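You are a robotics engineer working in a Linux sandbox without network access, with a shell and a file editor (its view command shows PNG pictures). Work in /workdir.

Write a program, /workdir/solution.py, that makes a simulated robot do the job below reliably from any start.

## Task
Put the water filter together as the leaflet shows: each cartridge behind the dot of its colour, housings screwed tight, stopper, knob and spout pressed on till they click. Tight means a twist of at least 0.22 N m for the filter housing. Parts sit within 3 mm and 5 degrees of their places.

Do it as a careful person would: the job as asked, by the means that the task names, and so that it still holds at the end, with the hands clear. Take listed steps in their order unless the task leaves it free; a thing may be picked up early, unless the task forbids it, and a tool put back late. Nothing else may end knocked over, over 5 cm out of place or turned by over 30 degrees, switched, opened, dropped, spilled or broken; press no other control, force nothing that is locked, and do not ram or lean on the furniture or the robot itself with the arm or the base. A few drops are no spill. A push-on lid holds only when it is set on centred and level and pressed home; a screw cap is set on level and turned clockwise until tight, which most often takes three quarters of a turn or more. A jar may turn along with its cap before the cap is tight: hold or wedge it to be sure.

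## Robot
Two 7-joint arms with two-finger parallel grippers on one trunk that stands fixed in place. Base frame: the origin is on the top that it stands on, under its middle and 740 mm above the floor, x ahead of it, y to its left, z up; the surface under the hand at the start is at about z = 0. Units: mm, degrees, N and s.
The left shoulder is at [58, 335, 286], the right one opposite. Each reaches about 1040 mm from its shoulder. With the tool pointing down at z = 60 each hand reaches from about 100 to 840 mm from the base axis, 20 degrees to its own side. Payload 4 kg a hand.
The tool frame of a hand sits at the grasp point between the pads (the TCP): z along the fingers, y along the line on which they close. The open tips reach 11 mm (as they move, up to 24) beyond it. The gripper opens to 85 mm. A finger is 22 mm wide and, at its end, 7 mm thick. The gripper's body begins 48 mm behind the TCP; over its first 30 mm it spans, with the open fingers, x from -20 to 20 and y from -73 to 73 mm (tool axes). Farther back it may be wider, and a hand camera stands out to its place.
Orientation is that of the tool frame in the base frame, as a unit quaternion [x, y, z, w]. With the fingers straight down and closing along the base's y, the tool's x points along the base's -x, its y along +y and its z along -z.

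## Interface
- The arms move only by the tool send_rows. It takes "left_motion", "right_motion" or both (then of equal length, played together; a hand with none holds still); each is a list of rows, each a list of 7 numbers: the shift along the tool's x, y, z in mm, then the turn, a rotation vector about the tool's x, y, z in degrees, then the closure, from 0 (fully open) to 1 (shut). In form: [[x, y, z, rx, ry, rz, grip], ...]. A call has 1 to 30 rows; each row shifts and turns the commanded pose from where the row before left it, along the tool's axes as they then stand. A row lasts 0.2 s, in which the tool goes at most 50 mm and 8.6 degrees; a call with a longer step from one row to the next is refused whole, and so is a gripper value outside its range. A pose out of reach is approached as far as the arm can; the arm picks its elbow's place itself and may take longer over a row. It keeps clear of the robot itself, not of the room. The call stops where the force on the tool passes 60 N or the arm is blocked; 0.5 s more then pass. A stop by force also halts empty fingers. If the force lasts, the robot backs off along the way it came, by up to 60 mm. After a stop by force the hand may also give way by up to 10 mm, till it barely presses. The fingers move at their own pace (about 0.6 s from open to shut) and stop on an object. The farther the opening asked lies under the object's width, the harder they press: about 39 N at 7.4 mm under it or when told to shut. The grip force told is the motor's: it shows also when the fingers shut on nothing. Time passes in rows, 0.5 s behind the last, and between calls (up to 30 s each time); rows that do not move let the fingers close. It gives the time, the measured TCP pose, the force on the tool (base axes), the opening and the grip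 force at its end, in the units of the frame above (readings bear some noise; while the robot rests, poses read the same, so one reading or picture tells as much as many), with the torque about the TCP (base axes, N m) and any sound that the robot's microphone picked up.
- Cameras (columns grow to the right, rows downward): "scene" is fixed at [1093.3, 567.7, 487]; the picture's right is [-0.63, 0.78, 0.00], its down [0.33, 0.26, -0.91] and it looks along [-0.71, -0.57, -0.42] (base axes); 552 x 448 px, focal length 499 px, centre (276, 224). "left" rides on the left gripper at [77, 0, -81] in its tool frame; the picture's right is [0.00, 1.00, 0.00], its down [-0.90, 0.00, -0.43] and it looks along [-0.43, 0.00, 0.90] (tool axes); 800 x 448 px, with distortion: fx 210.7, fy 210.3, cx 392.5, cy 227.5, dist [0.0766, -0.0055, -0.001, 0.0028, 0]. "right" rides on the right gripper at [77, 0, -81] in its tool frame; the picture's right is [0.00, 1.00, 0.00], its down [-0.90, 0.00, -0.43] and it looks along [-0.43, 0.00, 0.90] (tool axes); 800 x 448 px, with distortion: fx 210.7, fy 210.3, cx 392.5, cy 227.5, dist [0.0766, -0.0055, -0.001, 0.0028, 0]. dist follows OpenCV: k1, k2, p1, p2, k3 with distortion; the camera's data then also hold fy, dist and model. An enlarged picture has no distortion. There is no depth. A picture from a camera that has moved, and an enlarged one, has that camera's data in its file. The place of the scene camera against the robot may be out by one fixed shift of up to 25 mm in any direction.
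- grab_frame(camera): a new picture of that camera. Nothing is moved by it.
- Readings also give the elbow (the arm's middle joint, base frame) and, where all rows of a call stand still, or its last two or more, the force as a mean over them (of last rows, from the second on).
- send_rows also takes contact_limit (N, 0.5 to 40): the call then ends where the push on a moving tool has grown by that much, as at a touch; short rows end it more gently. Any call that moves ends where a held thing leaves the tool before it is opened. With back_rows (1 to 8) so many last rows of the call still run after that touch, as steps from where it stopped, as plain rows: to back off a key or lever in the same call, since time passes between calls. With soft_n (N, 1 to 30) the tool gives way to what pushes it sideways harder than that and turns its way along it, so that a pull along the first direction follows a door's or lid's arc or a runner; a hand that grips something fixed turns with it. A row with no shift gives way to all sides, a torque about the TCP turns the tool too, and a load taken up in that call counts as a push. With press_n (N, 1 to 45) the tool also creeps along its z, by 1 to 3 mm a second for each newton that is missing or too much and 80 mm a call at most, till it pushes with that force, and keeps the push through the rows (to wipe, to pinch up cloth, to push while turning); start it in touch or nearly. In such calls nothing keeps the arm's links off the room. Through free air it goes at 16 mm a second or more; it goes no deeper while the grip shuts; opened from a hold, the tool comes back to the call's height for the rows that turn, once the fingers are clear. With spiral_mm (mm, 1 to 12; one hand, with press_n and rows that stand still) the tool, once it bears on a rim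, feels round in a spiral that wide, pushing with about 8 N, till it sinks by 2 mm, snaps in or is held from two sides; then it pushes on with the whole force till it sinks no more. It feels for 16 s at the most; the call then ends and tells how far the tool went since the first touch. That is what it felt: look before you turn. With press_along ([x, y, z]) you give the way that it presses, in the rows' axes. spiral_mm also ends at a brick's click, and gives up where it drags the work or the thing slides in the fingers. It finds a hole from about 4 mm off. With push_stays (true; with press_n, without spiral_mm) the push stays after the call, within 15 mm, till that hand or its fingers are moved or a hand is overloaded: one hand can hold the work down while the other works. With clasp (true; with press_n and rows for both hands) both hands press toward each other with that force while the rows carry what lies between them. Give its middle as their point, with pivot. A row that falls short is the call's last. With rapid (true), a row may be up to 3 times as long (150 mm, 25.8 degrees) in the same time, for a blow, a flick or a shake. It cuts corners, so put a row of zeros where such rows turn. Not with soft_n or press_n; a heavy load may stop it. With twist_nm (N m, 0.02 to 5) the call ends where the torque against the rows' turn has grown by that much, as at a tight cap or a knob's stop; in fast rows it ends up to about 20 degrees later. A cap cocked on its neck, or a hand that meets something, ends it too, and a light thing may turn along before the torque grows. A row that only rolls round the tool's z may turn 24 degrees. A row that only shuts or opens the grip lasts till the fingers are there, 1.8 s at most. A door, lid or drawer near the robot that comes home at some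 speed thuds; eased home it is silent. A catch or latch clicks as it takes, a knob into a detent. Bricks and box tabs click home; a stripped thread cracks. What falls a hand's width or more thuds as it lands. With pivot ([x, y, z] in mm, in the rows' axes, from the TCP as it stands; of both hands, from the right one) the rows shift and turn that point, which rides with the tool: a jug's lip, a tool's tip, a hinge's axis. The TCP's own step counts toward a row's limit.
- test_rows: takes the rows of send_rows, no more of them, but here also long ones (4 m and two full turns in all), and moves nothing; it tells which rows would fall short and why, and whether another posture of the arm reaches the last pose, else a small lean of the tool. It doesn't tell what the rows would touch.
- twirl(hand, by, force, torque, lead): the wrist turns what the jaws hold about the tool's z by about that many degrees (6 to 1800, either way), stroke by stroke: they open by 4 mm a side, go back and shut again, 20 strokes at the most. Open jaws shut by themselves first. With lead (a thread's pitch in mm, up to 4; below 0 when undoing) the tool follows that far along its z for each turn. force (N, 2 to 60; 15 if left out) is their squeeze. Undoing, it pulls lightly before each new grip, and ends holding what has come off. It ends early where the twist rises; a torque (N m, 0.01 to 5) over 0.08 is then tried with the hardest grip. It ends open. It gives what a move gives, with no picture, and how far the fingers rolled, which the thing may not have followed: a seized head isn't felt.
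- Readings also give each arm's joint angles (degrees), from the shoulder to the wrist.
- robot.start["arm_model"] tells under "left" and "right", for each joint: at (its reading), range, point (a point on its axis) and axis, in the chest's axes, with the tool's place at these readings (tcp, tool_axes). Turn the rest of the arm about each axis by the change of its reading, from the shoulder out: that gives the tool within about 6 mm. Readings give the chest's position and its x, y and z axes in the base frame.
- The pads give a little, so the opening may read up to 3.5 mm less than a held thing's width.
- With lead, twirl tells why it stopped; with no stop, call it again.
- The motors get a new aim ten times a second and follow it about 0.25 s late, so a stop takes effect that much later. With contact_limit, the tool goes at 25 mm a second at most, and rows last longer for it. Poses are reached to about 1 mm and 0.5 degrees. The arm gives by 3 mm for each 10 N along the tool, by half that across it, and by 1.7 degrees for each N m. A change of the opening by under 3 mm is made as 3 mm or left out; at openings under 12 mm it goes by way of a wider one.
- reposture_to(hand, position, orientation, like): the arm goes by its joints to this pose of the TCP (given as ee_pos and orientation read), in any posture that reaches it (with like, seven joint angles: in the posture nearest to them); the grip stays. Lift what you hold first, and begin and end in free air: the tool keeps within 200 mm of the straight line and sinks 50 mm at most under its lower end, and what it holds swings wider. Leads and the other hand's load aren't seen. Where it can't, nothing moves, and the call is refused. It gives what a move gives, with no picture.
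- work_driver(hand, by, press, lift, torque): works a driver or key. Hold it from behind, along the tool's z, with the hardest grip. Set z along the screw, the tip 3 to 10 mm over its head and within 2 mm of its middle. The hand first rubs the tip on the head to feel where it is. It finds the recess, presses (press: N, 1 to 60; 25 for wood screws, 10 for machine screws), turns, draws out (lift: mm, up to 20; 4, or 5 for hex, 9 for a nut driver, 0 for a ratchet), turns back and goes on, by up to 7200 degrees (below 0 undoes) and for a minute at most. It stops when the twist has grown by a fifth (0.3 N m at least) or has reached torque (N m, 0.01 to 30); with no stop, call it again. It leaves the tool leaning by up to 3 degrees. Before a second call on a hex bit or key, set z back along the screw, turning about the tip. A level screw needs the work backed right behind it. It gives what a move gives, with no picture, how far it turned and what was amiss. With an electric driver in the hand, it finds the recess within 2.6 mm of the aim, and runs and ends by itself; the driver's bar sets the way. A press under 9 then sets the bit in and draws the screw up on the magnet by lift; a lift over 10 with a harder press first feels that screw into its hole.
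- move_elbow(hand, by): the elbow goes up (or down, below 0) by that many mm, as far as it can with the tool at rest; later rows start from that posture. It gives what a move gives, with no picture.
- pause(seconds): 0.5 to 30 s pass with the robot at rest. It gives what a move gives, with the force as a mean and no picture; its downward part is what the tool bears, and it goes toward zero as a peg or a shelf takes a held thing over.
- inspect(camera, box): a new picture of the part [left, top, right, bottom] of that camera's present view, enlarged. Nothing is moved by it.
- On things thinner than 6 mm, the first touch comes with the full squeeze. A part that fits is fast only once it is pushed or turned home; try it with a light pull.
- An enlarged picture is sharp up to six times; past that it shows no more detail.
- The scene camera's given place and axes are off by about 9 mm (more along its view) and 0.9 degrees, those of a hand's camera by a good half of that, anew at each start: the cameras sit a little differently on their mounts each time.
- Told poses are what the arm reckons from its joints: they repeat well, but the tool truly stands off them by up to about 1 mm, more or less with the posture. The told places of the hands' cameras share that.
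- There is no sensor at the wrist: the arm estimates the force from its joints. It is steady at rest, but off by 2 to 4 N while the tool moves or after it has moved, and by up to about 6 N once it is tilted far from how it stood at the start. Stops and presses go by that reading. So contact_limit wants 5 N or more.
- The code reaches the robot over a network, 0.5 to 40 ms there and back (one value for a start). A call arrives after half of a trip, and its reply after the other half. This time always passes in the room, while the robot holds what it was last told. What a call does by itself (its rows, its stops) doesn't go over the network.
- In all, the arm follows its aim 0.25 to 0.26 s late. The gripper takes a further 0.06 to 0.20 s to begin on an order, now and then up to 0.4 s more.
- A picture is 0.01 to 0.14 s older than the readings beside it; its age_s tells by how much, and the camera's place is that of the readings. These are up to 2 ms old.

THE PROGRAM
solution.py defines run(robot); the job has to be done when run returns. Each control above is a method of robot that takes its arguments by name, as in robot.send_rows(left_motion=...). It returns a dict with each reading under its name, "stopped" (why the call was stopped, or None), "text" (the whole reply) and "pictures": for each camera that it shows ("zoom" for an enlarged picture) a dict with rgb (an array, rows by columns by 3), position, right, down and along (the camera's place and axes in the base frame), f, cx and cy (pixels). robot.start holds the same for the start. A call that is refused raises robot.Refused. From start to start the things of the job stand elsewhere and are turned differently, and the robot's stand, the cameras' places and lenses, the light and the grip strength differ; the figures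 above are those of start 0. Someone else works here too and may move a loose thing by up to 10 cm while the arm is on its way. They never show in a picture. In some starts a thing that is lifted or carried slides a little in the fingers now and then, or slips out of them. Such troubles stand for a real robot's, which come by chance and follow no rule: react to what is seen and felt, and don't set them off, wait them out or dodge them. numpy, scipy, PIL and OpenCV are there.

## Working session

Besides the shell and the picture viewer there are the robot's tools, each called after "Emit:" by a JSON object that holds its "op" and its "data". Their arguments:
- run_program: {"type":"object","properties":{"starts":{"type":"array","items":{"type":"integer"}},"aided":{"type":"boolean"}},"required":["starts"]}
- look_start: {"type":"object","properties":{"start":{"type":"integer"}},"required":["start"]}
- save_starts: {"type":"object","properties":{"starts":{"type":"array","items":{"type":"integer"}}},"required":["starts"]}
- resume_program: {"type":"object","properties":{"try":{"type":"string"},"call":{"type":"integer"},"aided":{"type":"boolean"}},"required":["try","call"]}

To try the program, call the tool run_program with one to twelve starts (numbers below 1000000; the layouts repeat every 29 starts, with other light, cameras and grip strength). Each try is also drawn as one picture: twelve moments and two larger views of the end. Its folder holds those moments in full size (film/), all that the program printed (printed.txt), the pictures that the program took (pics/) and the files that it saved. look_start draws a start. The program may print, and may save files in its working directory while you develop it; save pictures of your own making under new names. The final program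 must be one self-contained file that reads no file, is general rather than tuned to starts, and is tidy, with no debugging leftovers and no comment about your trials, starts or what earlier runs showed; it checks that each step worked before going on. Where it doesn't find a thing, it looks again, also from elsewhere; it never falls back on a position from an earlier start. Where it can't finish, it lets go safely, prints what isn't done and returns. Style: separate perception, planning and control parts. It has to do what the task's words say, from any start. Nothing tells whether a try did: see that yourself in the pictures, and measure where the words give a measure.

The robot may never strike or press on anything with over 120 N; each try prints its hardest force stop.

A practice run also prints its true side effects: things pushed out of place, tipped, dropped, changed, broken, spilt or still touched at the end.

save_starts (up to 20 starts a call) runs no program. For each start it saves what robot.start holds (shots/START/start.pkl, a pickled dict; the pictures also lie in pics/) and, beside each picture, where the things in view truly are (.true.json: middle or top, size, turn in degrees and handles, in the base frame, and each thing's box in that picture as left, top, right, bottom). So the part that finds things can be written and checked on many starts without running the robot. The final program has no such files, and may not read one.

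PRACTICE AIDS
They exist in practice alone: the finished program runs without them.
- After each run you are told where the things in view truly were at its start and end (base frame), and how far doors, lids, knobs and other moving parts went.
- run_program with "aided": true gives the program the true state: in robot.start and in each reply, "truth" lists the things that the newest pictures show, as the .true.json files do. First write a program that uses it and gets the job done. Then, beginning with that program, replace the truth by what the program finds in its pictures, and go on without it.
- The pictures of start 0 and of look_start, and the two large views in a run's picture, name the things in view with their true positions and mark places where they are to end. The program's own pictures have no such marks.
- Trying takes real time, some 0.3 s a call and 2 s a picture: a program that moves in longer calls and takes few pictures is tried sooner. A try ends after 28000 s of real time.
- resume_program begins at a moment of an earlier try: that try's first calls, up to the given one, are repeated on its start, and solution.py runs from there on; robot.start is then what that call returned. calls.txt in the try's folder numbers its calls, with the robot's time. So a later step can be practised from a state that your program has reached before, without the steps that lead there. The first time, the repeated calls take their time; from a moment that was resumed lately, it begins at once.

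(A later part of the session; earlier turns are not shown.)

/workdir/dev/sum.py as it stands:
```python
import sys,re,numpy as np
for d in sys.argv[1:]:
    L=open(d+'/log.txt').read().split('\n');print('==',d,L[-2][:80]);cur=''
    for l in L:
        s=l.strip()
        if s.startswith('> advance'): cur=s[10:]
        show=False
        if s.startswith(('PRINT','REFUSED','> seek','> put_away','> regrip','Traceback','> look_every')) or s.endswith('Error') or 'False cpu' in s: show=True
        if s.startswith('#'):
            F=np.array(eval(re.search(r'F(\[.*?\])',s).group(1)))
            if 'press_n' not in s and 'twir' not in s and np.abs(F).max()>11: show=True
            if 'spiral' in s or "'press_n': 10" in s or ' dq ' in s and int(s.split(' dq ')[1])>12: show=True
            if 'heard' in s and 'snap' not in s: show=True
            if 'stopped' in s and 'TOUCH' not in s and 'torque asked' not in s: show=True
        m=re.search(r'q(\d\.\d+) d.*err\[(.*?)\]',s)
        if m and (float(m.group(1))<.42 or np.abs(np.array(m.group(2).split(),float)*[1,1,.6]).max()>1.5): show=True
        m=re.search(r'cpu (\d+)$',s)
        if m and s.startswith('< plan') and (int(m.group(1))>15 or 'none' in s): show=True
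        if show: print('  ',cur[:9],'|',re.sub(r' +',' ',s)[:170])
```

Emit:
{"op": "run_program", "data": {"starts": [103,88,91,116,118,122,123], "aided": true}}

```text
start 103: the program ran to its end; ended at 1214 s after 719 calls; force stops 0; side effects: none; picture: runs/029_start103/film.png
truly, at the start (base frame, mm): sealing ring middle [715.0, 132.0, 19.0], turned 177.0 degrees; white cartridge middle [686.0, 44.0, 44.0], turned 154.0 degrees; sealing ring middle [637.0, 136.0, 19.0], turned 177.0 degrees; black cartridge middle [655.0, -124.0, 44.0], turned 155.0 degrees; sealing ring middle [559.0, 141.0, 19.0], turned 177.0 degrees; orange cartridge middle [755.0, 30.0, 44.0], turned -148.0 degrees; filter housing middle [339.0, 104.0, 62.0], turned -164.0 degrees; filter housing middle [228.0, -59.0, 62.0], turned 174.0 degrees; filter housing middle [123.0, -69.0, 62.0], turned -174.0 degrees; filter spout middle [334.0, 201.0, 11.0], turned -174.0 degrees; drain stopper middle [462.0, 222.0, 25.0], turned -164.0 degrees; tap knob middle [428.0, 121.0, 11.0], turned 175.0 degrees; filter leaflet middle [368.0, -247.0, 133.0], turned 170.0 degrees; small block middle [428.0, 212.0, 11.0], turned -165.0 degrees; ribbed board middle [637.0, 136.0, 9.0], turned 177.0 degrees
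truly, at the end (base frame, mm): sealing ring middle [385.0, -50.0, 32.0], turned 165.0 degrees; white cartridge middle [565.0, -50.0, 88.0], turned 139.0 degrees; sealing ring middle [476.0, -50.0, 32.0], turned 167.0 degrees; black cartridge middle [475.0, -50.0, 88.0], turned 125.0 degrees; sealing ring middle [565.0, -50.0, 32.0], turned 162.0 degrees; orange cartridge middle [386.0, -50.0, 88.0], turned 136.0 degrees; filter housing middle [565.0, -50.0, 96.0], turned -151.0 degrees; filter housing middle [475.0, -50.0, 96.0], turned -158.0 degrees; filter housing middle [385.0, -50.0, 96.0], turned -129.0 degrees; filter spout middle [227.0, 182.0, 11.0], turned 150.0 degrees; drain stopper middle [520.0, 8.0, 34.0], turned -164.0 degrees; tap knob middle [315.0, 1.0, 41.0], turned 174.0 degrees
spout: the spout slipped out of the fingers
Stopped: gave up on the spout
Not done: spout.

start 88: the program ran to its end; ended at 788 s after 419 calls; force stops 0; side effects: none; picture: runs/029_start88/film.png
truly, at the start (base frame, mm): sealing ring middle [762.0, 108.0, 19.0], turned -175.0 degrees; white cartridge middle [714.0, -39.0, 44.0], turned -172.0 degrees; sealing ring middle [684.0, 102.0, 19.0], turned -175.0 degrees; black cartridge middle [735.0, -112.0, 44.0], turned 8.0 degrees; sealing ring middle [606.0, 96.0, 19.0], turned -175.0 degrees; orange cartridge middle [934.0, 83.0, 44.0], turned -131.0 degrees; filter housing middle [278.0, 10.0, 62.0], turned 164.0 degrees; filter housing middle [274.0, -84.0, 62.0], turned 175.0 degrees; filter housing middle [155.0, -1.0, 62.0], turned -148.0 degrees; filter spout middle [254.0, 117.0, 73.0], turned 173.0 degrees; drain stopper middle [341.0, 106.0, 25.0], turned 173.0 degrees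; tap knob middle [499.0, 90.0, 11.0], turned 54.0 degrees; filter leaflet middle [451.0, -265.0, 133.0], turned -170.0 degrees; ribbed board middle [684.0, 102.0, 9.0], turned -175.0 degrees; small block middle [306.0, 111.0, 11.0], turned 173.0 degrees
truly, at the end (base frame, mm): sealing ring middle [434.0, -50.0, 32.0], turned 154.0 degrees; white cartridge middle [615.0, -50.0, 88.0], turned -172.0 degrees; sealing ring middle [525.0, -50.0, 32.0], turned -179.0 degrees; black cartridge middle [525.0, -50.0, 88.0], turned -7.0 degrees; sealing ring middle [614.0, -50.0, 32.0], turned 165.0 degrees; orange cartridge middle [435.0, -50.0, 88.0], turned 124.0 degrees; filter housing middle [615.0, -50.0, 96.0], turned 116.0 degrees; filter housing middle [525.0, -50.0, 96.0], turned 146.0 degrees; filter housing middle [435.0, -50.0, 96.0], turned 168.0 degrees; filter spout middle [348.0, -63.0, 81.0], turned 180.0 degrees; drain stopper middle [570.0, 8.0, 34.0], turned 142.0 degrees; tap knob middle [365.0, 1.0, 41.0], turned 54.0 degrees
The filter is put together.

start 91: the program ran to its end; ended at 1014 s after 519 calls; force stops 0; side effects: none; picture: runs/029_start91/film.png
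truly, at the start (base frame, mm): sealing ring middle [764.0, 103.0, 19.0], turned 156.0 degrees; white cartridge middle [718.0, -42.0, 44.0], turned 176.0 degrees; sealing ring middle [693.0, 134.0, 19.0], turned 156.0 degrees; black cartridge middle [745.0, -129.0, 44.0], turned -174.0 degrees; sealing ring middle [621.0, 165.0, 19.0], turned 156.0 degrees; orange cartridge middle [844.0, -145.0, 44.0], turned -27.0 degrees; filter housing middle [238.0, 25.0, 27.0], turned -155.0 degrees; filter housing middle [240.0, -58.0, 27.0], turned 53.0 degrees; filter housing middle [73.0, -127.0, 27.0], turned 174.0 degrees; filter spout middle [323.0, 117.0, 73.0], turned 162.0 degrees; drain stopper middle [406.0, 90.0, 25.0], turned 162.0 degrees; tap knob middle [495.0, 91.0, 11.0], turned 8.0 degrees; filter leaflet middle [519.0, -301.0, 133.0], turned 179.0 degrees; small block middle [373.0, 101.0, 11.0], turned 162.0 degrees; ribbed board middle [693.0, 134.0, 9.0], turned 156.0 degrees
truly, at the end (base frame, mm): sealing ring middle [435.0, -49.0, 32.0], turned 127.0 degrees; white cartridge middle [616.0, -50.0, 88.0], turned 175.0 degrees; sealing ring middle [615.0, -50.0, 32.0], turned 147.0 degrees; black cartridge middle [525.0, -50.0, 88.0], turned 172.0 degrees; sealing ring middle [524.0, -50.0, 32.0], turned 130.0 degrees; orange cartridge middle [435.0, -51.0, 88.0], turned 1.0 degrees; filter housing middle [615.0, -50.0, 96.0], turned -52.0 degrees; filter housing middle [525.0, -50.0, 96.0], turned -142.0 degrees; filter housing middle [435.0, -50.0, 96.0], turned -89.0 degrees; filter spout middle [348.0, -63.0, 81.0], turned -179.0 degrees; drain stopper middle [570.0, 8.0, 34.0], turned 147.0 degrees; tap knob middle [365.0, 1.0, 41.0],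 turned 9.0 degrees
The filter is put together.

start 116: the program ran to its end; ended at 870 s after 465 calls; force stops 0; side effects: none; picture: runs/029_start116/film.png
truly, at the start (base frame, mm): sealing ring middle [753.0, 117.0, 19.0], turned -175.0 degrees; white cartridge middle [722.0, -59.0, 44.0], turned -173.0 degrees; sealing ring middle [676.0, 110.0, 19.0], turned -175.0 degrees; black cartridge middle [598.0, -168.0, 44.0], turned 3.0 degrees; sealing ring middle [598.0, 102.0, 19.0], turned -175.0 degrees; orange cartridge middle [831.0, -52.0, 44.0], turned 169.0 degrees; filter housing middle [281.0, 85.0, 62.0], turned -175.0 degrees; filter housing middle [278.0, -100.0, 62.0], turned 168.0 degrees; filter housing middle [136.0, 45.0, 27.0], turned -14.0 degrees; filter spout middle [404.0, 158.0, 73.0], turned -165.0 degrees; drain stopper middle [489.0, 180.0, 25.0], turned -165.0 degrees; tap knob middle [463.0, 73.0, 11.0], turned -66.0 degrees; small block middle [455.0, 171.0, 11.0], turned -165.0 degrees; filter leaflet middle [473.0, -309.0, 133.0], turned -180.0 degrees; ribbed board middle [676.0, 110.0, 9.0], turned -175.0 degrees
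truly, at the end (base frame, mm): sealing ring middle [435.0, -49.0, 32.0], turned 174.0 degrees; white cartridge middle [616.0, -50.0, 88.0], turned 172.0 degrees; sealing ring middle [524.0, -50.0, 32.0], turned 172.0 degrees; black cartridge middle [525.0, -50.0, 88.0], turned 3.0 degrees; sealing ring middle [614.0, -51.0, 32.0], turned 162.0 degrees; orange cartridge middle [435.0, -50.0, 88.0], turned 50.0 degrees; filter housing middle [525.0, -50.0, 96.0], turned -149.0 degrees; filter housing middle [615.0, -50.0, 96.0], turned -56.0 degrees; filter housing middle [435.0, -50.0, 96.0], turned 13.0 degrees; filter spout middle [348.0, -63.0, 81.0], turned -180.0 degrees; drain stopper middle [570.0, 8.0, 34.0], turned 179.0 degrees; tap knob middle [365.0, 1.0, 41.0], turned -66.0 degrees
The filter is put together.

start 118: the program ran to its end; ended at 913 s after 485 calls; force stops 0; side effects: none; picture: runs/029_start118/film.png
truly, at the start (base frame, mm): sealing ring middle [731.0, 142.0, 19.0], turned 160.0 degrees; white cartridge middle [737.0, 20.0, 44.0], turned 142.0 degrees; sealing ring middle [657.0, 169.0, 19.0], turned 160.0 degrees; black cartridge middle [740.0, -94.0, 44.0], turned -162.0 degrees; sealing ring middle [584.0, 196.0, 19.0], turned 160.0 degrees; orange cartridge middle [893.0, -46.0, 44.0], turned 1.0 degrees; filter housing middle [256.0, 46.0, 62.0], turned 177.0 degrees; filter housing middle [265.0, -92.0, 62.0], turned -167.0 degrees; filter housing middle [139.0, -56.0, 27.0], turned -78.0 degrees; filter spout middle [351.0, 164.0, 73.0], turned -142.0 degrees; drain stopper middle [420.0, 217.0, 25.0], turned -142.0 degrees; tap knob middle [495.0, 133.0, 11.0], turned 170.0 degrees; filter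 leaflet middle [448.0, -263.0, 133.0], turned -179.0 degrees; small block middle [393.0, 196.0, 11.0], turned -142.0 degrees; ribbed board middle [657.0, 169.0, 9.0], turned 160.0 degrees
truly, at the end (base frame, mm): sealing ring middle [436.0, -50.0, 32.0], turned 136.0 degrees; white cartridge middle [615.0, -50.0, 88.0], turned 127.0 degrees; sealing ring middle [614.0, -51.0, 32.0], turned 176.0 degrees; black cartridge middle [525.0, -50.0, 88.0], turned 168.0 degrees; sealing ring middle [526.0, -50.0, 32.0], turned 138.0 degrees; orange cartridge middle [434.0, -50.0, 88.0], turned -89.0 degrees; filter housing middle [525.0, -50.0, 96.0], turned -170.0 degrees; filter housing middle [615.0, -50.0, 96.0], turned -18.0 degrees; filter housing middle [435.0, -50.0, 96.0], turned -55.0 degrees; filter spout middle [348.0, -63.0, 81.0], turned 180.0 degrees; drain stopper middle [570.0, 8.0, 34.0], turned -170.0 degrees; tap knob middle [365.0, 1.0, 41.0], turned 171.0 degrees
housing behind the orange dot: the housing is not where it was
The filter is put together.

start 122: the program ran to its end; ended at 891 s after 467 calls; force stops 0; side effects: none; picture: runs/029_start122/film.png
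truly, at the start (base frame, mm): sealing ring middle [662.0, 182.0, 19.0], turned 161.0 degrees; white cartridge middle [726.0, 44.0, 44.0], turned 178.0 degrees; sealing ring middle [588.0, 208.0, 19.0], turned 161.0 degrees; black cartridge middle [742.0, -72.0, 44.0], turned -155.0 degrees; sealing ring middle [515.0, 234.0, 19.0], turned 161.0 degrees; orange cartridge middle [823.0, 53.0, 44.0], turned -161.0 degrees; filter housing middle [206.0, 32.0, 62.0], turned 153.0 degrees; filter housing middle [236.0, -80.0, 62.0], turned 167.0 degrees; filter housing middle [103.0, -29.0, 27.0], turned -98.0 degrees; filter spout middle [317.0, 182.0, 73.0], turned 157.0 degrees; drain stopper middle [397.0, 148.0, 25.0], turned 157.0 degrees; tap knob middle [361.0, 72.0, 11.0], turned 71.0 degrees; filter leaflet middle [443.0, -255.0, 133.0], turned -173.0 degrees; ribbed board middle [588.0, 208.0, 9.0], turned 161.0 degrees; small block middle [365.0, 162.0, 11.0], turned 157.0 degrees
truly, at the end (base frame, mm): sealing ring middle [614.0, -50.0, 32.0], turned 146.0 degrees; white cartridge middle [615.0, -51.0, 88.0], turned 163.0 degrees; sealing ring middle [524.0, -50.0, 32.0], turned 130.0 degrees; black cartridge middle [525.0, -50.0, 88.0], turned -170.0 degrees; sealing ring middle [435.0, -50.0, 32.0], turned 124.0 degrees; orange cartridge middle [435.0, -50.0, 88.0], turned 109.0 degrees; filter housing middle [525.0, -50.0, 96.0], turned -161.0 degrees; filter housing middle [615.0, -50.0, 96.0], turned -75.0 degrees; filter housing middle [435.0, -50.0, 96.0], turned -2.0 degrees; filter spout middle [348.0, -63.0, 81.0], turned 180.0 degrees; drain stopper middle [570.0, 8.0, 34.0], turned 127.0 degrees; tap knob middle [365.0, 1.0, 41.0],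 turned 71.0 degrees
The filter is put together.

start 123: the program ran to its end; ended at 822 s after 426 calls; force stops 0; side effects: none; picture: runs/029_start123/film.png
truly, at the start (base frame, mm): sealing ring middle [753.0, 165.0, 19.0], turned -161.0 degrees; white cartridge middle [758.0, 4.0, 44.0], turned -139.0 degrees; sealing ring middle [679.0, 139.0, 19.0], turned -161.0 degrees; black cartridge middle [723.0, -78.0, 44.0], turned -164.0 degrees; sealing ring middle [605.0, 114.0, 19.0], turned -161.0 degrees; orange cartridge middle [908.0, -33.0, 44.0], turned -109.0 degrees; filter housing middle [228.0, 115.0, 62.0], turned 165.0 degrees; filter housing middle [263.0, 25.0, 62.0], turned -161.0 degrees; filter housing middle [214.0, -72.0, 62.0], turned 179.0 degrees; filter spout middle [349.0, 196.0, 73.0], turned 162.0 degrees; drain stopper middle [431.0, 168.0, 25.0], turned 162.0 degrees; tap knob middle [474.0, 81.0, 11.0], turned 12.0 degrees; filter leaflet middle [483.0, -257.0, 133.0], turned 169.0 degrees; small block middle [398.0, 179.0, 11.0], turned 162.0 degrees; ribbed board middle [679.0, 139.0, 9.0], turned -161.0 degrees
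truly, at the end (base frame, mm): sealing ring middle [435.0, -50.0, 32.0], turned 180.0 degrees; white cartridge middle [616.0, -50.0, 88.0], turned -153.0 degrees; sealing ring middle [525.0, -49.0, 32.0], turned 169.0 degrees; black cartridge middle [526.0, -50.0, 88.0], turned -179.0 degrees; sealing ring middle [616.0, -50.0, 32.0], turned 177.0 degrees; orange cartridge middle [435.0, -51.0, 88.0], turned -80.0 degrees; filter housing middle [435.0, -50.0, 96.0], turned 121.0 degrees; filter housing middle [615.0, -50.0, 96.0], turned 152.0 degrees; filter housing middle [525.0, -50.0, 96.0], turned 150.0 degrees; filter spout middle [348.0, -63.0, 81.0], turned 180.0 degrees; drain stopper middle [570.0, 8.0, 34.0], turned 132.0 degrees; tap knob middle [365.0, 1.0, 41.0], turned 13.0 degrees
The filter is put together.
```

```bash
cd /workdir && python3 dev/sum.py runs/029_* | cut -c1-220 | head -70; grep -n "STATE\|advance spout" runs/029_start103/log.txt | tail -32 | tr '\n' ' '
```

```text
== runs/029_start103 END cpu 185
   housing b | fit061 housing v1 q0.61 d[0. 0.1 0.4] r[0. 0. 0.] err[-0.3 1.6 -0.4] tilt 0/0
   housing b | fit062 housing v1 q0.61 d[0. 0.1 0.4] r[0. 0. 0.] err[-0.3 1.6 -0.3] tilt 0/0
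   spout | < plan none cpu 0
   spout | < plan none cpu 0
   spout | > regrip spout right
   spout | fit071 spout v1 q0.67 d[-1.1 -0.9 -0.3] r[-0.2 5.8 -0.2] err[ 1.8 -1.1 0.8] tilt 96/96 yaw -175/-174.0
   spout | fit073 spout v1 q0.21 d[-0. 1.2 1.3] r[-0. -0. -0.] err[ 0.2 -1.3 -0.3] tilt 96/95 yaw -162/-160.0
   spout | fit074 spout v1 q0.21 d[-0. 1.2 1.3] r[-0. -0. -0.] err[ 0.2 -1.3 -0.3] tilt 96/95 yaw -162/-160.0
   spout | < plan none cpu 0
   spout | < plan none cpu 1
   spout | > regrip spout right
   spout | fit075 spout v1 q0.65 d[-2.6 1.4 0.2] r[-0.7 0.1 -1.1] err[ 1.8 -1.1 0.1] tilt 95/96 yaw -161/-160.0
   spout | fit076 spout v1 q0.71 d[ 0.1 -0.2 -0. ] r[ 0.5 0.1 -0.2] err[ 1.8 -1.4 0. ] tilt 96/96 yaw -161/-160.0
   spout | fit077 spout v2 q0.66 d[-0.1 0.2 -0.1] r[-0.5 -0.7 0.1] err[ 1.8 -1.1 0.1] tilt 95/96 yaw -161/-160.0
   spout | fit078 spout v1 q0.40 d[-0. -0. -1.5] r[-0. -0. -0.] err[ 0.9 -3.1 1.3] tilt 96/101 yaw -174/-174.0
   spout | fit079 spout v1 q0.40 d[-0. -0. -1.5] r[-0. -0. -0.] err[ 0.9 -3.1 1.3] tilt 96/101 yaw -174/-174.0
   spout | < plan none cpu 0
   spout | < plan none cpu 1
   spout | > regrip spout right
   spout | fit080 spout v1 q0.60 d[0.3 1.8 1.4] r[ 1.1 -2.9 -0.7] err[ 0.1 -2.1 -2.1] tilt 97/96 yaw -173/-174.0
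   spout | fit081 spout v1 q0.73 d[-0. -0.5 -0.5] r[0.2 3.4 0.3] err[ 0.2 -2.4 -1. ] tilt 97/96 yaw -174/-174.0
   spout | fit082 spout v2 q0.63 d[0. 0.4 0.1] r[-0.2 -3.3 -0.3] err[ 0.1 -2.1 -1.8] tilt 97/96 yaw -173/-174.0
   spout | fit083 spout v1 q0.55 d[ 0. 0.1 -1. ] r[-0. -0. 0.] err[ 0.3 -3. -2.3] tilt 96/95 yaw -174/-174.0
   spout | fit084 spout v1 q0.55 d[ 0. 0.1 -1. ] r[-0. -0. 0.] err[ 0.3 -3.1 -2.3] tilt 96/95 yaw -174/-174.0
   spout | < plan none cpu 0
   spout | < plan none cpu 1
   spout | > regrip spout right
   spout | fit085 spout v1 q0.58 d[1. 0.9 1.4] r[ 0. -4.8 -0.6] err[ 0.4 -3.1 -2.1] tilt 96/96 yaw -173/-174.0
   spout | fit086 spout v1 q0.74 d[-0.3 -1.5 -0.2] r[0. 4.8 0.3] err[ 0.9 -4.4 -0.9] tilt 96/96 yaw -174/-174.0
   spout | fit087 spout v2 q0.64 d[ 0.1 1.5 -0.1] r[ 0.8 -1.5 0.2] err[ 0.7 -2.9 -1.4] tilt 97/96 yaw -174/-174.0
   spout | fit088 spout v1 q0.59 d[-0. -0.1 -0.1] r[ 0. -0. 0.] err[ 1. -3. -0.8] tilt 96/95 yaw -174/-174.0
   spout | fit089 spout v1 q0.59 d[-0. -0.1 -0.1] r[ 0. -0. 0.] err[ 1. -3. -0.8] tilt 96/95 yaw -174/-174.0
   spout | < plan none cpu 0
   spout | < plan none cpu 1
   spout | > regrip spout right
   spout | fit090 spout v1 q0.57 d[0.7 0.5 1.6] r[ 1. -3.6 -1.1] err[ 0.7 -2.5 -2.2] tilt 97/96 yaw -173/-174.0
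   spout | fit091 spout v1 q0.75 d[-0.2 -0.1 -0.7] r[0.4 4.5 0.5] err[ 1. -2.3 -0.8] tilt 97/96 yaw -174/-174.0
   spout | fit092 spout v2 q0.64 d[0. 0.1 0.2] r[-0.2 -1.6 -0. ] err[ 1. -2.3 -1.2] tilt 97/96 yaw -173/-174.0
   spout | fit093 spout v1 q0.58 d[ 0. 0.1 -0.2] r[-0. 0. 0.] err[ 0.2 -3. -2.5] tilt 96/95 yaw -174/-175.0
   spout | fit094 spout v1 q0.58 d[ 0. 0.1 -0.2] r[-0. 0. 0.] err[ 0.2 -3. -2.6] tilt 96/95 yaw -174/-175.0
   spout | < plan none cpu 0
   spout | < plan none cpu 1
   spout | > regrip spout right
   spout | fit095 spout v1 q0.59 d[0.1 0.6 1. ] r[ 0.3 -4.1 -0. ] err[ 0.5 -2.1 -1.6] tilt 96/96 yaw -174/-174.0
   spout | fit096 spout v1 q0.75 d[-0.2 -0.6 0. ] r[1. 4.4 0.2] err[ 0.7 -2.6 -1. ] tilt 97/96 yaw -174/-174.0
   spout | fit097 spout v2 q0.65 d[0. 0.1 0.2] r[ 0.2 -0.8 -0.1] err[ 0.7 -2.6 -1.4] tilt 97/96 yaw -174/-174.0
   spout | fit098 spout v1 q0.58 d[ 0. -0. 0.1] r[0. 0. 0.] err[ 0.7 -2.8 -1.3] tilt 96/95 yaw -174/-175.0
   spout | fit099 spout v1 q0.58 d[ 0. -0. 0.1] r[0. 0. 0.] err[ 0.7 -2.8 -1.3] tilt 96/95 yaw -174/-175.0
   spout | < plan none cpu 0
   spout | < plan none cpu 1
   spout | > regrip spout right
   spout | fit100 spout v1 q0.57 d[0.4 0.3 1. ] r[-0.3 -5.5 -0.9] err[ 0.1 -2.6 -1.8] tilt 96/96 yaw -173/-174.0
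   spout | fit101 spout v1 q0.73 d[-0.4 -1.5 0.1] r[-0.1 4.6 0.3] err[ 0.7 -3.8 -0.9] tilt 96/96 yaw -173/-174.0
   spout | fit102 spout v2 q0.62 d[ 0.1 -0.2 0.3] r[-0.5 -0.7 0. ] err[ 0.6 -4. -1.2] tilt 95/96 yaw -173/-174.0
   spout | fit103 spout v1 q0.50 d[ 0. -0. -0.2] r[ 0. -0. 0.] err[ 0.8 -3.8 -1.3] tilt 96/97 yaw -174/-174.0
   spout | fit104 spout v1 q0.50 d[ 0. -0. -0.2] r[ 0. -0. 0.] err[ 0.8 -3.8 -1.3] tilt 96/97 yaw -174/-174.0
   spout | < plan none cpu 0
   spout | < plan none cpu 1
   spout | > regrip spout right
   spout | fit105 spout v1 q0.60 d[0.7 0.9 2.1] r[ 1.8 -1.7 -0.6] err[-0.2 -3.1 -2.6] tilt 98/96 yaw -173/-174.0
   spout | fit106 spout v1 q0.73 d[-0.4 -0.1 -1. ] r[-0.2 3. 0.1] err[ 0.2 -2.9 -1.1] tilt 98/96 yaw -174/-174.0
   spout | fit107 spout v2 q0.62 d[0.1 0.2 0.1] r[-0.2 -2.1 0. ] err[ 0. -2.7 -1.5] tilt 97/96 yaw -173/-174.0
   spout | fit108 spout v1 q0.56 d[0. 0.4 0.1] r[-0. 0. 0.] err[ 0.9 -2.8 -2. ] tilt 96/94 yaw -174/-174.0
   spout | fit109 spout v1 q0.56 d[0. 0.4 0.1] r[-0. 0. 0.] err[ 0.9 -2.8 -2. ] tilt 96/94 yaw -174/-174.0
   spout | < plan none cpu 0
   spout | < plan none cpu 1
   spout | > regrip spout right
   spout | fit110 spout v1 q0.63 d[ 1. -1.2 3.1] r[-0. -1.4 -0.4] err[ 0.6 -5.2 -3. ] tilt 96/96 yaw -173/-174.0
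   spout | fit111 spout v1 q0.74 d[-0.4 0.5 -1.8] r[ 0.4 2. -0.1] err[ 0.9 -4.5 -0.9] tilt 96/96 yaw -174/-174.0
385:STATE 276 436:STATE 308 478:STATE 336 520:STATE 364 563:STATE 392 564:> advance spout 609:STATE 421 610:> advance spout 649:STATE 445 650:> advance spout 689:STATE 469 690:> advance spout 730:STATE 494 731:> advance spout 770:STATE 518 771:> advance spout 811:STATE 543 812:> advance spout 852:STATE 568 853:> advance spout 892:STATE 592 893:> advance spout 933:STATE 617 934:> advance spout 973:STATE 641 974:> advance spout 1002:STATE 656 1003:> advance spout 1022:STATE 668 1023:> advance spout 1063:STATE 692 1064:> advance spout 
```

```bash
cd /workdir && cat src/32_grips.py
```

```text
# ======================================================================
# Planning: grips, picks and placements
# ======================================================================

@dataclass(eq=False)
class Grip:
    """A way to hold a part: the tool's pose in the part's frame, the part's width there and the opening around it."""
    pose: Pose
    width: float
    opening: float
    cost: float

    @property
    def upright(self):
        return self.pose.z[2] < -0.999


def grips(height, width, depth, pitches=(0,), yaws=(0,), cost=0.0, aside=0.0):
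    """Grips about a point on a part's axis, with the fingertips `depth` beyond it."""
    return [Grip(Pose(EZ * height, tool_down(yaw, pitch)) @ Pose([0, aside, depth - fingertip(width)]),
                 width, width + slack, cost + extra + abs(pitch) / 12 + (pitch < 0))
            for pitch, yaw, (slack, extra) in product(pitches, yaws, ((16, 0), (9, 6), (5.5, 25)))]


def arch_grips():
    """Grips across the bend of the spout's tube, for a spout that lies too close to something for any other."""
    bends = [Pose([ARCH_RADIUS, 0, ARCH_HEIGHT], turn(EY, angle)) @ Pose(-20.1 * EX) for angle in (54, 90, 126)]
    return [replace(grip, pose=bend @ grip.pose) for bend in bends
            for grip in grips(0, 13.3, 3, (90,), (60, 75, 90, 105, 120, 240, 255, 270, 285, 300), cost=24)]


def usable(kind, options):
    """The grips, cheapest first, by which the open hand comes in without touching the part."""
    def room(grip):
        spheres = hand_spheres(grip.opening)
        centres = np.stack([grip.pose.backed(by).apply(spheres[:, :3]) for by in range(0, 80, 8)])
        return clearance(kind.solids, centres, spheres[:, 3]).min()

    return sorted((grip for grip in options if room(grip) > 2), key=lambda grip: grip.cost)


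GRIPS = {kind: usable(kind, options) for kind, options in {
    KNOB: grips(13, 29, 7) + grips(13, 29, 3, (45, 60, -45, 75), cost=5) + grips(8, 29, 3, (135, -135), cost=9),
    STOPPER: grips(21, 17.5, 6) + grips(23, 17.5, 4, (60, 75, -60, 50), cost=5) + grips(17, 17.5, 4, (135, -135), cost=9),
    RING: [grip for aside in (24.3, -24.3) for grip in grips(2, 8, 0.4, aside=aside)],
    **{kind: grips(72, 35.5, 10, (0, 15, -15, 30, -30, 45, -45)) + grips(60, 35.5, 8, (45, 60, -45, -60, 75), cost=3)
       for kind in CARTRIDGES.values()},
    HOUSING: grips(117, 33, 6) + grips(119, 33, 4, (15, -15, 30, -30), cost=14)
    + grips(82, 52.6, 13, (60, 50, -50, -60, 75, 40, -40, 90), cost=5)
    + grips(55, 52.6, 13, (60, -50, -60, 75, 90), cost=9) + grips(40, 52.6, 13, (130, -130), cost=12),
    SPOUT: grips(88, 10, 10) + grips(88, 10, 10, yaws=(180,), cost=8)
    + grips(32, 21, 4, (60, 75, -60, 50), range(0, 360, 15), cost=5)
    + grips(62, 9.2, 5, (60, 75, 90), range(0, 360, 15), cost=16) + arch_grips(),
}.items()}


@dataclass
class Pick:
    """From `posture` the hand comes in against `approach` to the part at `source` and leaves by `lift`."""
    cost: float
    grip: Grip
    source: Pose
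    posture: np.ndarray
    approach: np.ndarray
    lift: np.ndarray

    def lifted(self, arm):
        """The posture in which the pick ends."""
        tool = self.source @ self.grip.pose
        return arm.follow(self.posture[None], tool.shifted(self.approach), tool.shifted(self.lift))[0][0, -1]


@dataclass
class Placement:
    """From `posture` the hand comes down against `hover` till the part is at `target` and leaves by `retreat`."""
    cost: float
    target: Pose
    posture: np.ndarray
    hover: np.ndarray
    retreat: np.ndarray


def spins(pose):
    """A pose turned about its own z all the way round, beginning with its x in an upright plane."""
    up = pose.R[2]
    first = heading(up) if abs(up[2]) < 0.9 else 0.0
    return [pose @ flat_pose(0, 0, first + yaw) for yaw in range(0, 360, 15)]


def lookalikes(kind, pose):
    """All poses in which a part fills the same room."""
    poses = [pose] + [pose @ Pose(2 * kind.middle, turn(EX, 180))] * kind.reversible
    return [spun for pose in poses for spun in spins(pose)] if kind.round else poses


def laid_flat(kind):
    """The poses in which a part that is held from above can be laid on the table."""
    rests = fallen(kind)
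    return [pose for rest in rests if abs(rest.z[2] - rests[0].z[2]) < 0.01 for pose in lookalikes(kind, rest)[::12]]


def laden(kind, held, width):
    """Spheres of the hand together with a part at a pose in the tool frame."""
    return np.vstack([hand_spheres(width), np.c_[held.apply(kind.skin), np.zeros(len(kind.skin))]])


LIFTS = unit(np.vstack([EZ, circle(0.4, 6) + EZ, circle(1.3, 8) + EZ, circle(4, 8) + EZ]))


def crowding(room):
    return 2.5 * max(0.0, 6.5 - room)


def fitting(planner, tools, openings):
    """Which tool poses leave room for the hand at each of the openings."""
    return np.all([planner.hand_clearance(tools, hand_spheres(opening)) > 0.3 for opening in openings], 0)


# A ring's wall is best pinched with the fingertips past its underside: how far they sink, and how wide they are open.
RING_SINK, RING_OPENING = 6.5, 13.0


def plan_shove(planner, ring, grip):
    """The least shift of a ring's pose toward the gripped side that leaves a gap for the fingertips under it, or None."""
    tool = (ring @ grip.pose).backed(-RING_SINK)
    shoves = np.arange(0, 10.1)[:, None] * unit(ring.R @ (grip.pose.p * [1, 1, 0]))
    clear = planner.hand_clearance([tool.shifted(shove) for shove in shoves], hand_spheres(RING_OPENING)) > 3.2
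    return shoves[clear.argmax()] if clear.any() else None


def plan_pick(planner, thing, grip, lifting=True):
    """The easiest way to take a thing by a grip, or None; the planner must not know the thing."""
    sources = lookalikes(thing.kind, thing.pose)
    tools = [source @ grip.pose for source in sources]
    loaded, picks = laden(thing.kind, grip.pose.inv(), grip.width), []
    for source, tool, fits in zip(sources, tools, fitting(planner, tools, (grip.opening, grip.width))):
        if not fits or tool.z[2] > -0.5:
            continue
        way_in = planner.way_out(tool, hand_spheres(grip.opening), [-tool.z], 70)
        way_up = way_in and (planner.way_out(tool, loaded, LIFTS, 40) if lifting else (EZ, np.inf))
        found = way_up and planner.posture([tool.shifted(way_in[0]), tool, tool.shifted(way_up[0])])
        if found:
            cost = grip.cost + found[0] + crowding(way_in[1]) + angle_between(way_up[0], EZ) / 4
            if thing.kind is RING:
                shove = plan_shove(planner, source, grip)
                cost += 20 if shove is None else np.linalg.norm(shove) / 2
            picks.append(Pick(cost, grip, source, found[1], way_in[0], way_up[0]))
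    return min(picks, key=lambda pick: pick.cost, default=None)


def plan_placement(planner, neighbours, kind, grip, targets, since):
    """The easiest way to set a part held by a grip down at one of the targets, or None."""
    tools = [target @ grip.pose for target in targets]
    loaded, placements = laden(kind, grip.pose.inv(), grip.width), []
    for target, tool, fits in zip(targets, tools, fitting(planner, tools, (grip.width + 9, grip.width))):
        if not fits or clearance(neighbours, target.apply(kind.skin), 0.0) < -1:
            continue
        steps = np.arange(40, 261, 10)
        free = planner.hand_clearance([tool.raised(step) for step in steps], loaded) > FREE_AIR
        way_down = free.any() and planner.way_out(tool, hand_spheres(grip.width), [EZ], steps[free.argmax()])
        way_back = way_down and planner.way_out(tool, hand_spheres(grip.width + 9), [-tool.z], 70)
        found = way_back and planner.posture([tool.shifted(way_down[0]), tool, tool.shifted(way_back[0])], since)
        if found:
            cost = found[0] + crowding(min(way_down[1], way_back[1]))
            placements.append(Placement(cost, target, found[1], way_down[0], way_back[0]))
    return min(placements, key=lambda placement: placement.cost, default=None)


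def roomier_shifts(solids, thing):
    """The level shifts by which a thing slides past the solids to more room, the best first."""
    shifts = circle(1, 16)[:, None] * np.arange(0, 46, 1.5)[:, None]
    gaps = clearance(solids, (thing.pose.apply(thing.kind.skin) + shifts[:, :, None])[..., None, :], 0.0, 35.0)
    free = np.minimum.accumulate(gaps.min(2), 1) > min(gaps[0, 0].min(), 0) - 1
    gain = (gaps.mean(2) - gaps[0, 0].mean()) * free
    return [shifts[i, gain[i].argmax()] for i in np.argsort(-gain.max(1)) if gain[i].max() > 0.2]


def plan_push(planner, thing, shifts):
    """A way to push a thing by one of the shifts with shut fingertips, as (posture, first tool pose, stroke), or None."""
    heights, spheres = thing.pose.apply(thing.kind.skin)[:, 2], hand_spheres(0)

    def gaps(tools):
        return clearance(thing.solids, np.stack([tool.apply(spheres[:, :3]) for tool in tools]), spheres[:, 3])

    for shift in shifts:
        for height, yaw in product(np.arange(heights.min() + 1, heights.max() - 2, 3), range(0, 360, 90)):
            centred = Pose([*thing.middle[:2], height + fingertip(0)], tool_down(heading(shift) + yaw))
            line = [centred.shifted(step * unit(shift)) for step in range(-110, 20, 1)]
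            near = gaps(line) < 0
            start, stroke = line[near.argmax() - 4], shift + 4 * unit(shift)
            way = [start.raised(by) for by in (90, 60, 40, 20, 10)] + [start.shifted(stroke * i / 5) for i in range(6)]
            way += [way[-1].raised(by) for by in (20, 50, 90)]
            if near.any() and gaps(way[:6]).min() > 1 and planner.hand_clearance(way, spheres).min() > 0.8:
                found = planner.posture(way)
                if found:
                    return found[1], start, stroke
    return None


def plan_transfer(planners, surcharge, neighbours, thing, options, goals):
    """The easiest (hand, pick, targets) that brings a thing to a goal, or None.

    `planners` holds a planner for each hand, and `surcharge` rates a hand with a grip. `goals` are lists of
    target poses, the best first; with None in their place the thing is only gripped where it is.
    """
    def work_out(hand, grip):
        """Yields (cost, None) before each slow step, so that the most promising way is always pursued first."""
        planner, extra = planners[hand], surcharge(hand, grip)
        yield extra + grip.cost + 6, None
        pick = plan_pick(planner, thing, grip, goals is not None)
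        if not pick:
            return
        for rank, targets in enumerate([None] if goals is None else goals):
            cost = extra + pick.cost + 3 * rank
            yield cost + 3, None
            placement = targets and plan_placement(planner, neighbours, thing.kind, grip, targets, pick.posture)
            if targets and not placement:
                continue
            cost += placement.cost if placement else 3
            yield cost, None
            if not planner.route(pick.posture, hand_spheres(grip.opening)):
                return
            if not placement or planner.route(placement.posture, laden(thing.kind, grip.pose.inv(), grip.width),
                                              pick.lifted(planner.arm)):
                yield cost, (hand, pick, targets)

    ways = heapq.merge(*(work_out(hand, grip) for grip, hand in product(options, planners)), key=lambda way: way[0])
    return next((plan for _, plan in ways if plan), None)


def spare_spots(scene, thing, near):
    """A few bare places on the table, with room around them, where a thing can wait; those near a point first."""
    points = scene.base.apply([[x, y, 0] for x in range(-440, 441, 30) for y in range(-290, 91, 30)])
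    room = clearance(scene.solids(thing)[1:], (points[:, None] + EZ * np.array([[10], [60], [110]])), 0.0, 140.0)
    spots = []
    for i in np.argsort(np.linalg.norm(points - near, axis=1) - 3 * room):
        if (len(spots) < 5 and room[i] > 62 and all(np.linalg.norm(points[i] - spot) > 85 for spot in spots)
                and scene.is_bare(points[i], 45)):
            spots.append(points[i])
    return spots


@dataclass(eq=False)
class Seat:
    """A place on the base, with the part that is mounted there once it is."""
    name: str
    kind: Kind
    foot: Pose
    part: Thing = None
    attempts: int = 0

    def __post_init__(self):
        self.mouth, self.loose, self.home = (self.foot.raised(level) for level in LEVELS[self.kind])

    def fill(self, thing):
        thing.pose, thing.mounted, self.part = self.home, True, thing

    def holds(self, thing):
        """Whether a thing is on this seat, fastened or not; a ring that still sits aslant goes down under the housing."""
        offset = self.home.local(thing.middle) - thing.kind.middle
        upright = abs(thing.pose.z[2]) if thing.kind.reversible else thing.pose.z[2]
        sideways, height, slant = (2.5, 7.5, 0.95) if thing.kind is RING else (4, 9, 0.99)
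        return np.hypot(*offset[:2]) < sideways and abs(offset[2]) < height and upright > slant


def leaflet_steps(base, dots):
    """The seats in the leaflet's order; those of one step may be filled in any order."""
    def seat(name, kind, place):
        return Seat(name, kind, base @ Pose([*place, 0]))

    bosses = list(zip(dots, BOSSES))
    return [[seat("knob", KNOB, TAP_STEM), seat("stopper", STOPPER, DRAIN_HOLE)],
            [seat(f"ring behind the {dot} dot", RING, boss) for dot, boss in bosses],
            [seat(f"{dot} cartridge", CARTRIDGES[dot], boss) for dot, boss in bosses],
            [seat(f"housing behind the {dot} dot", HOUSING, boss) for dot, boss in bosses],
            [seat("spout", SPOUT, SPOUT_HOLE)]]
```

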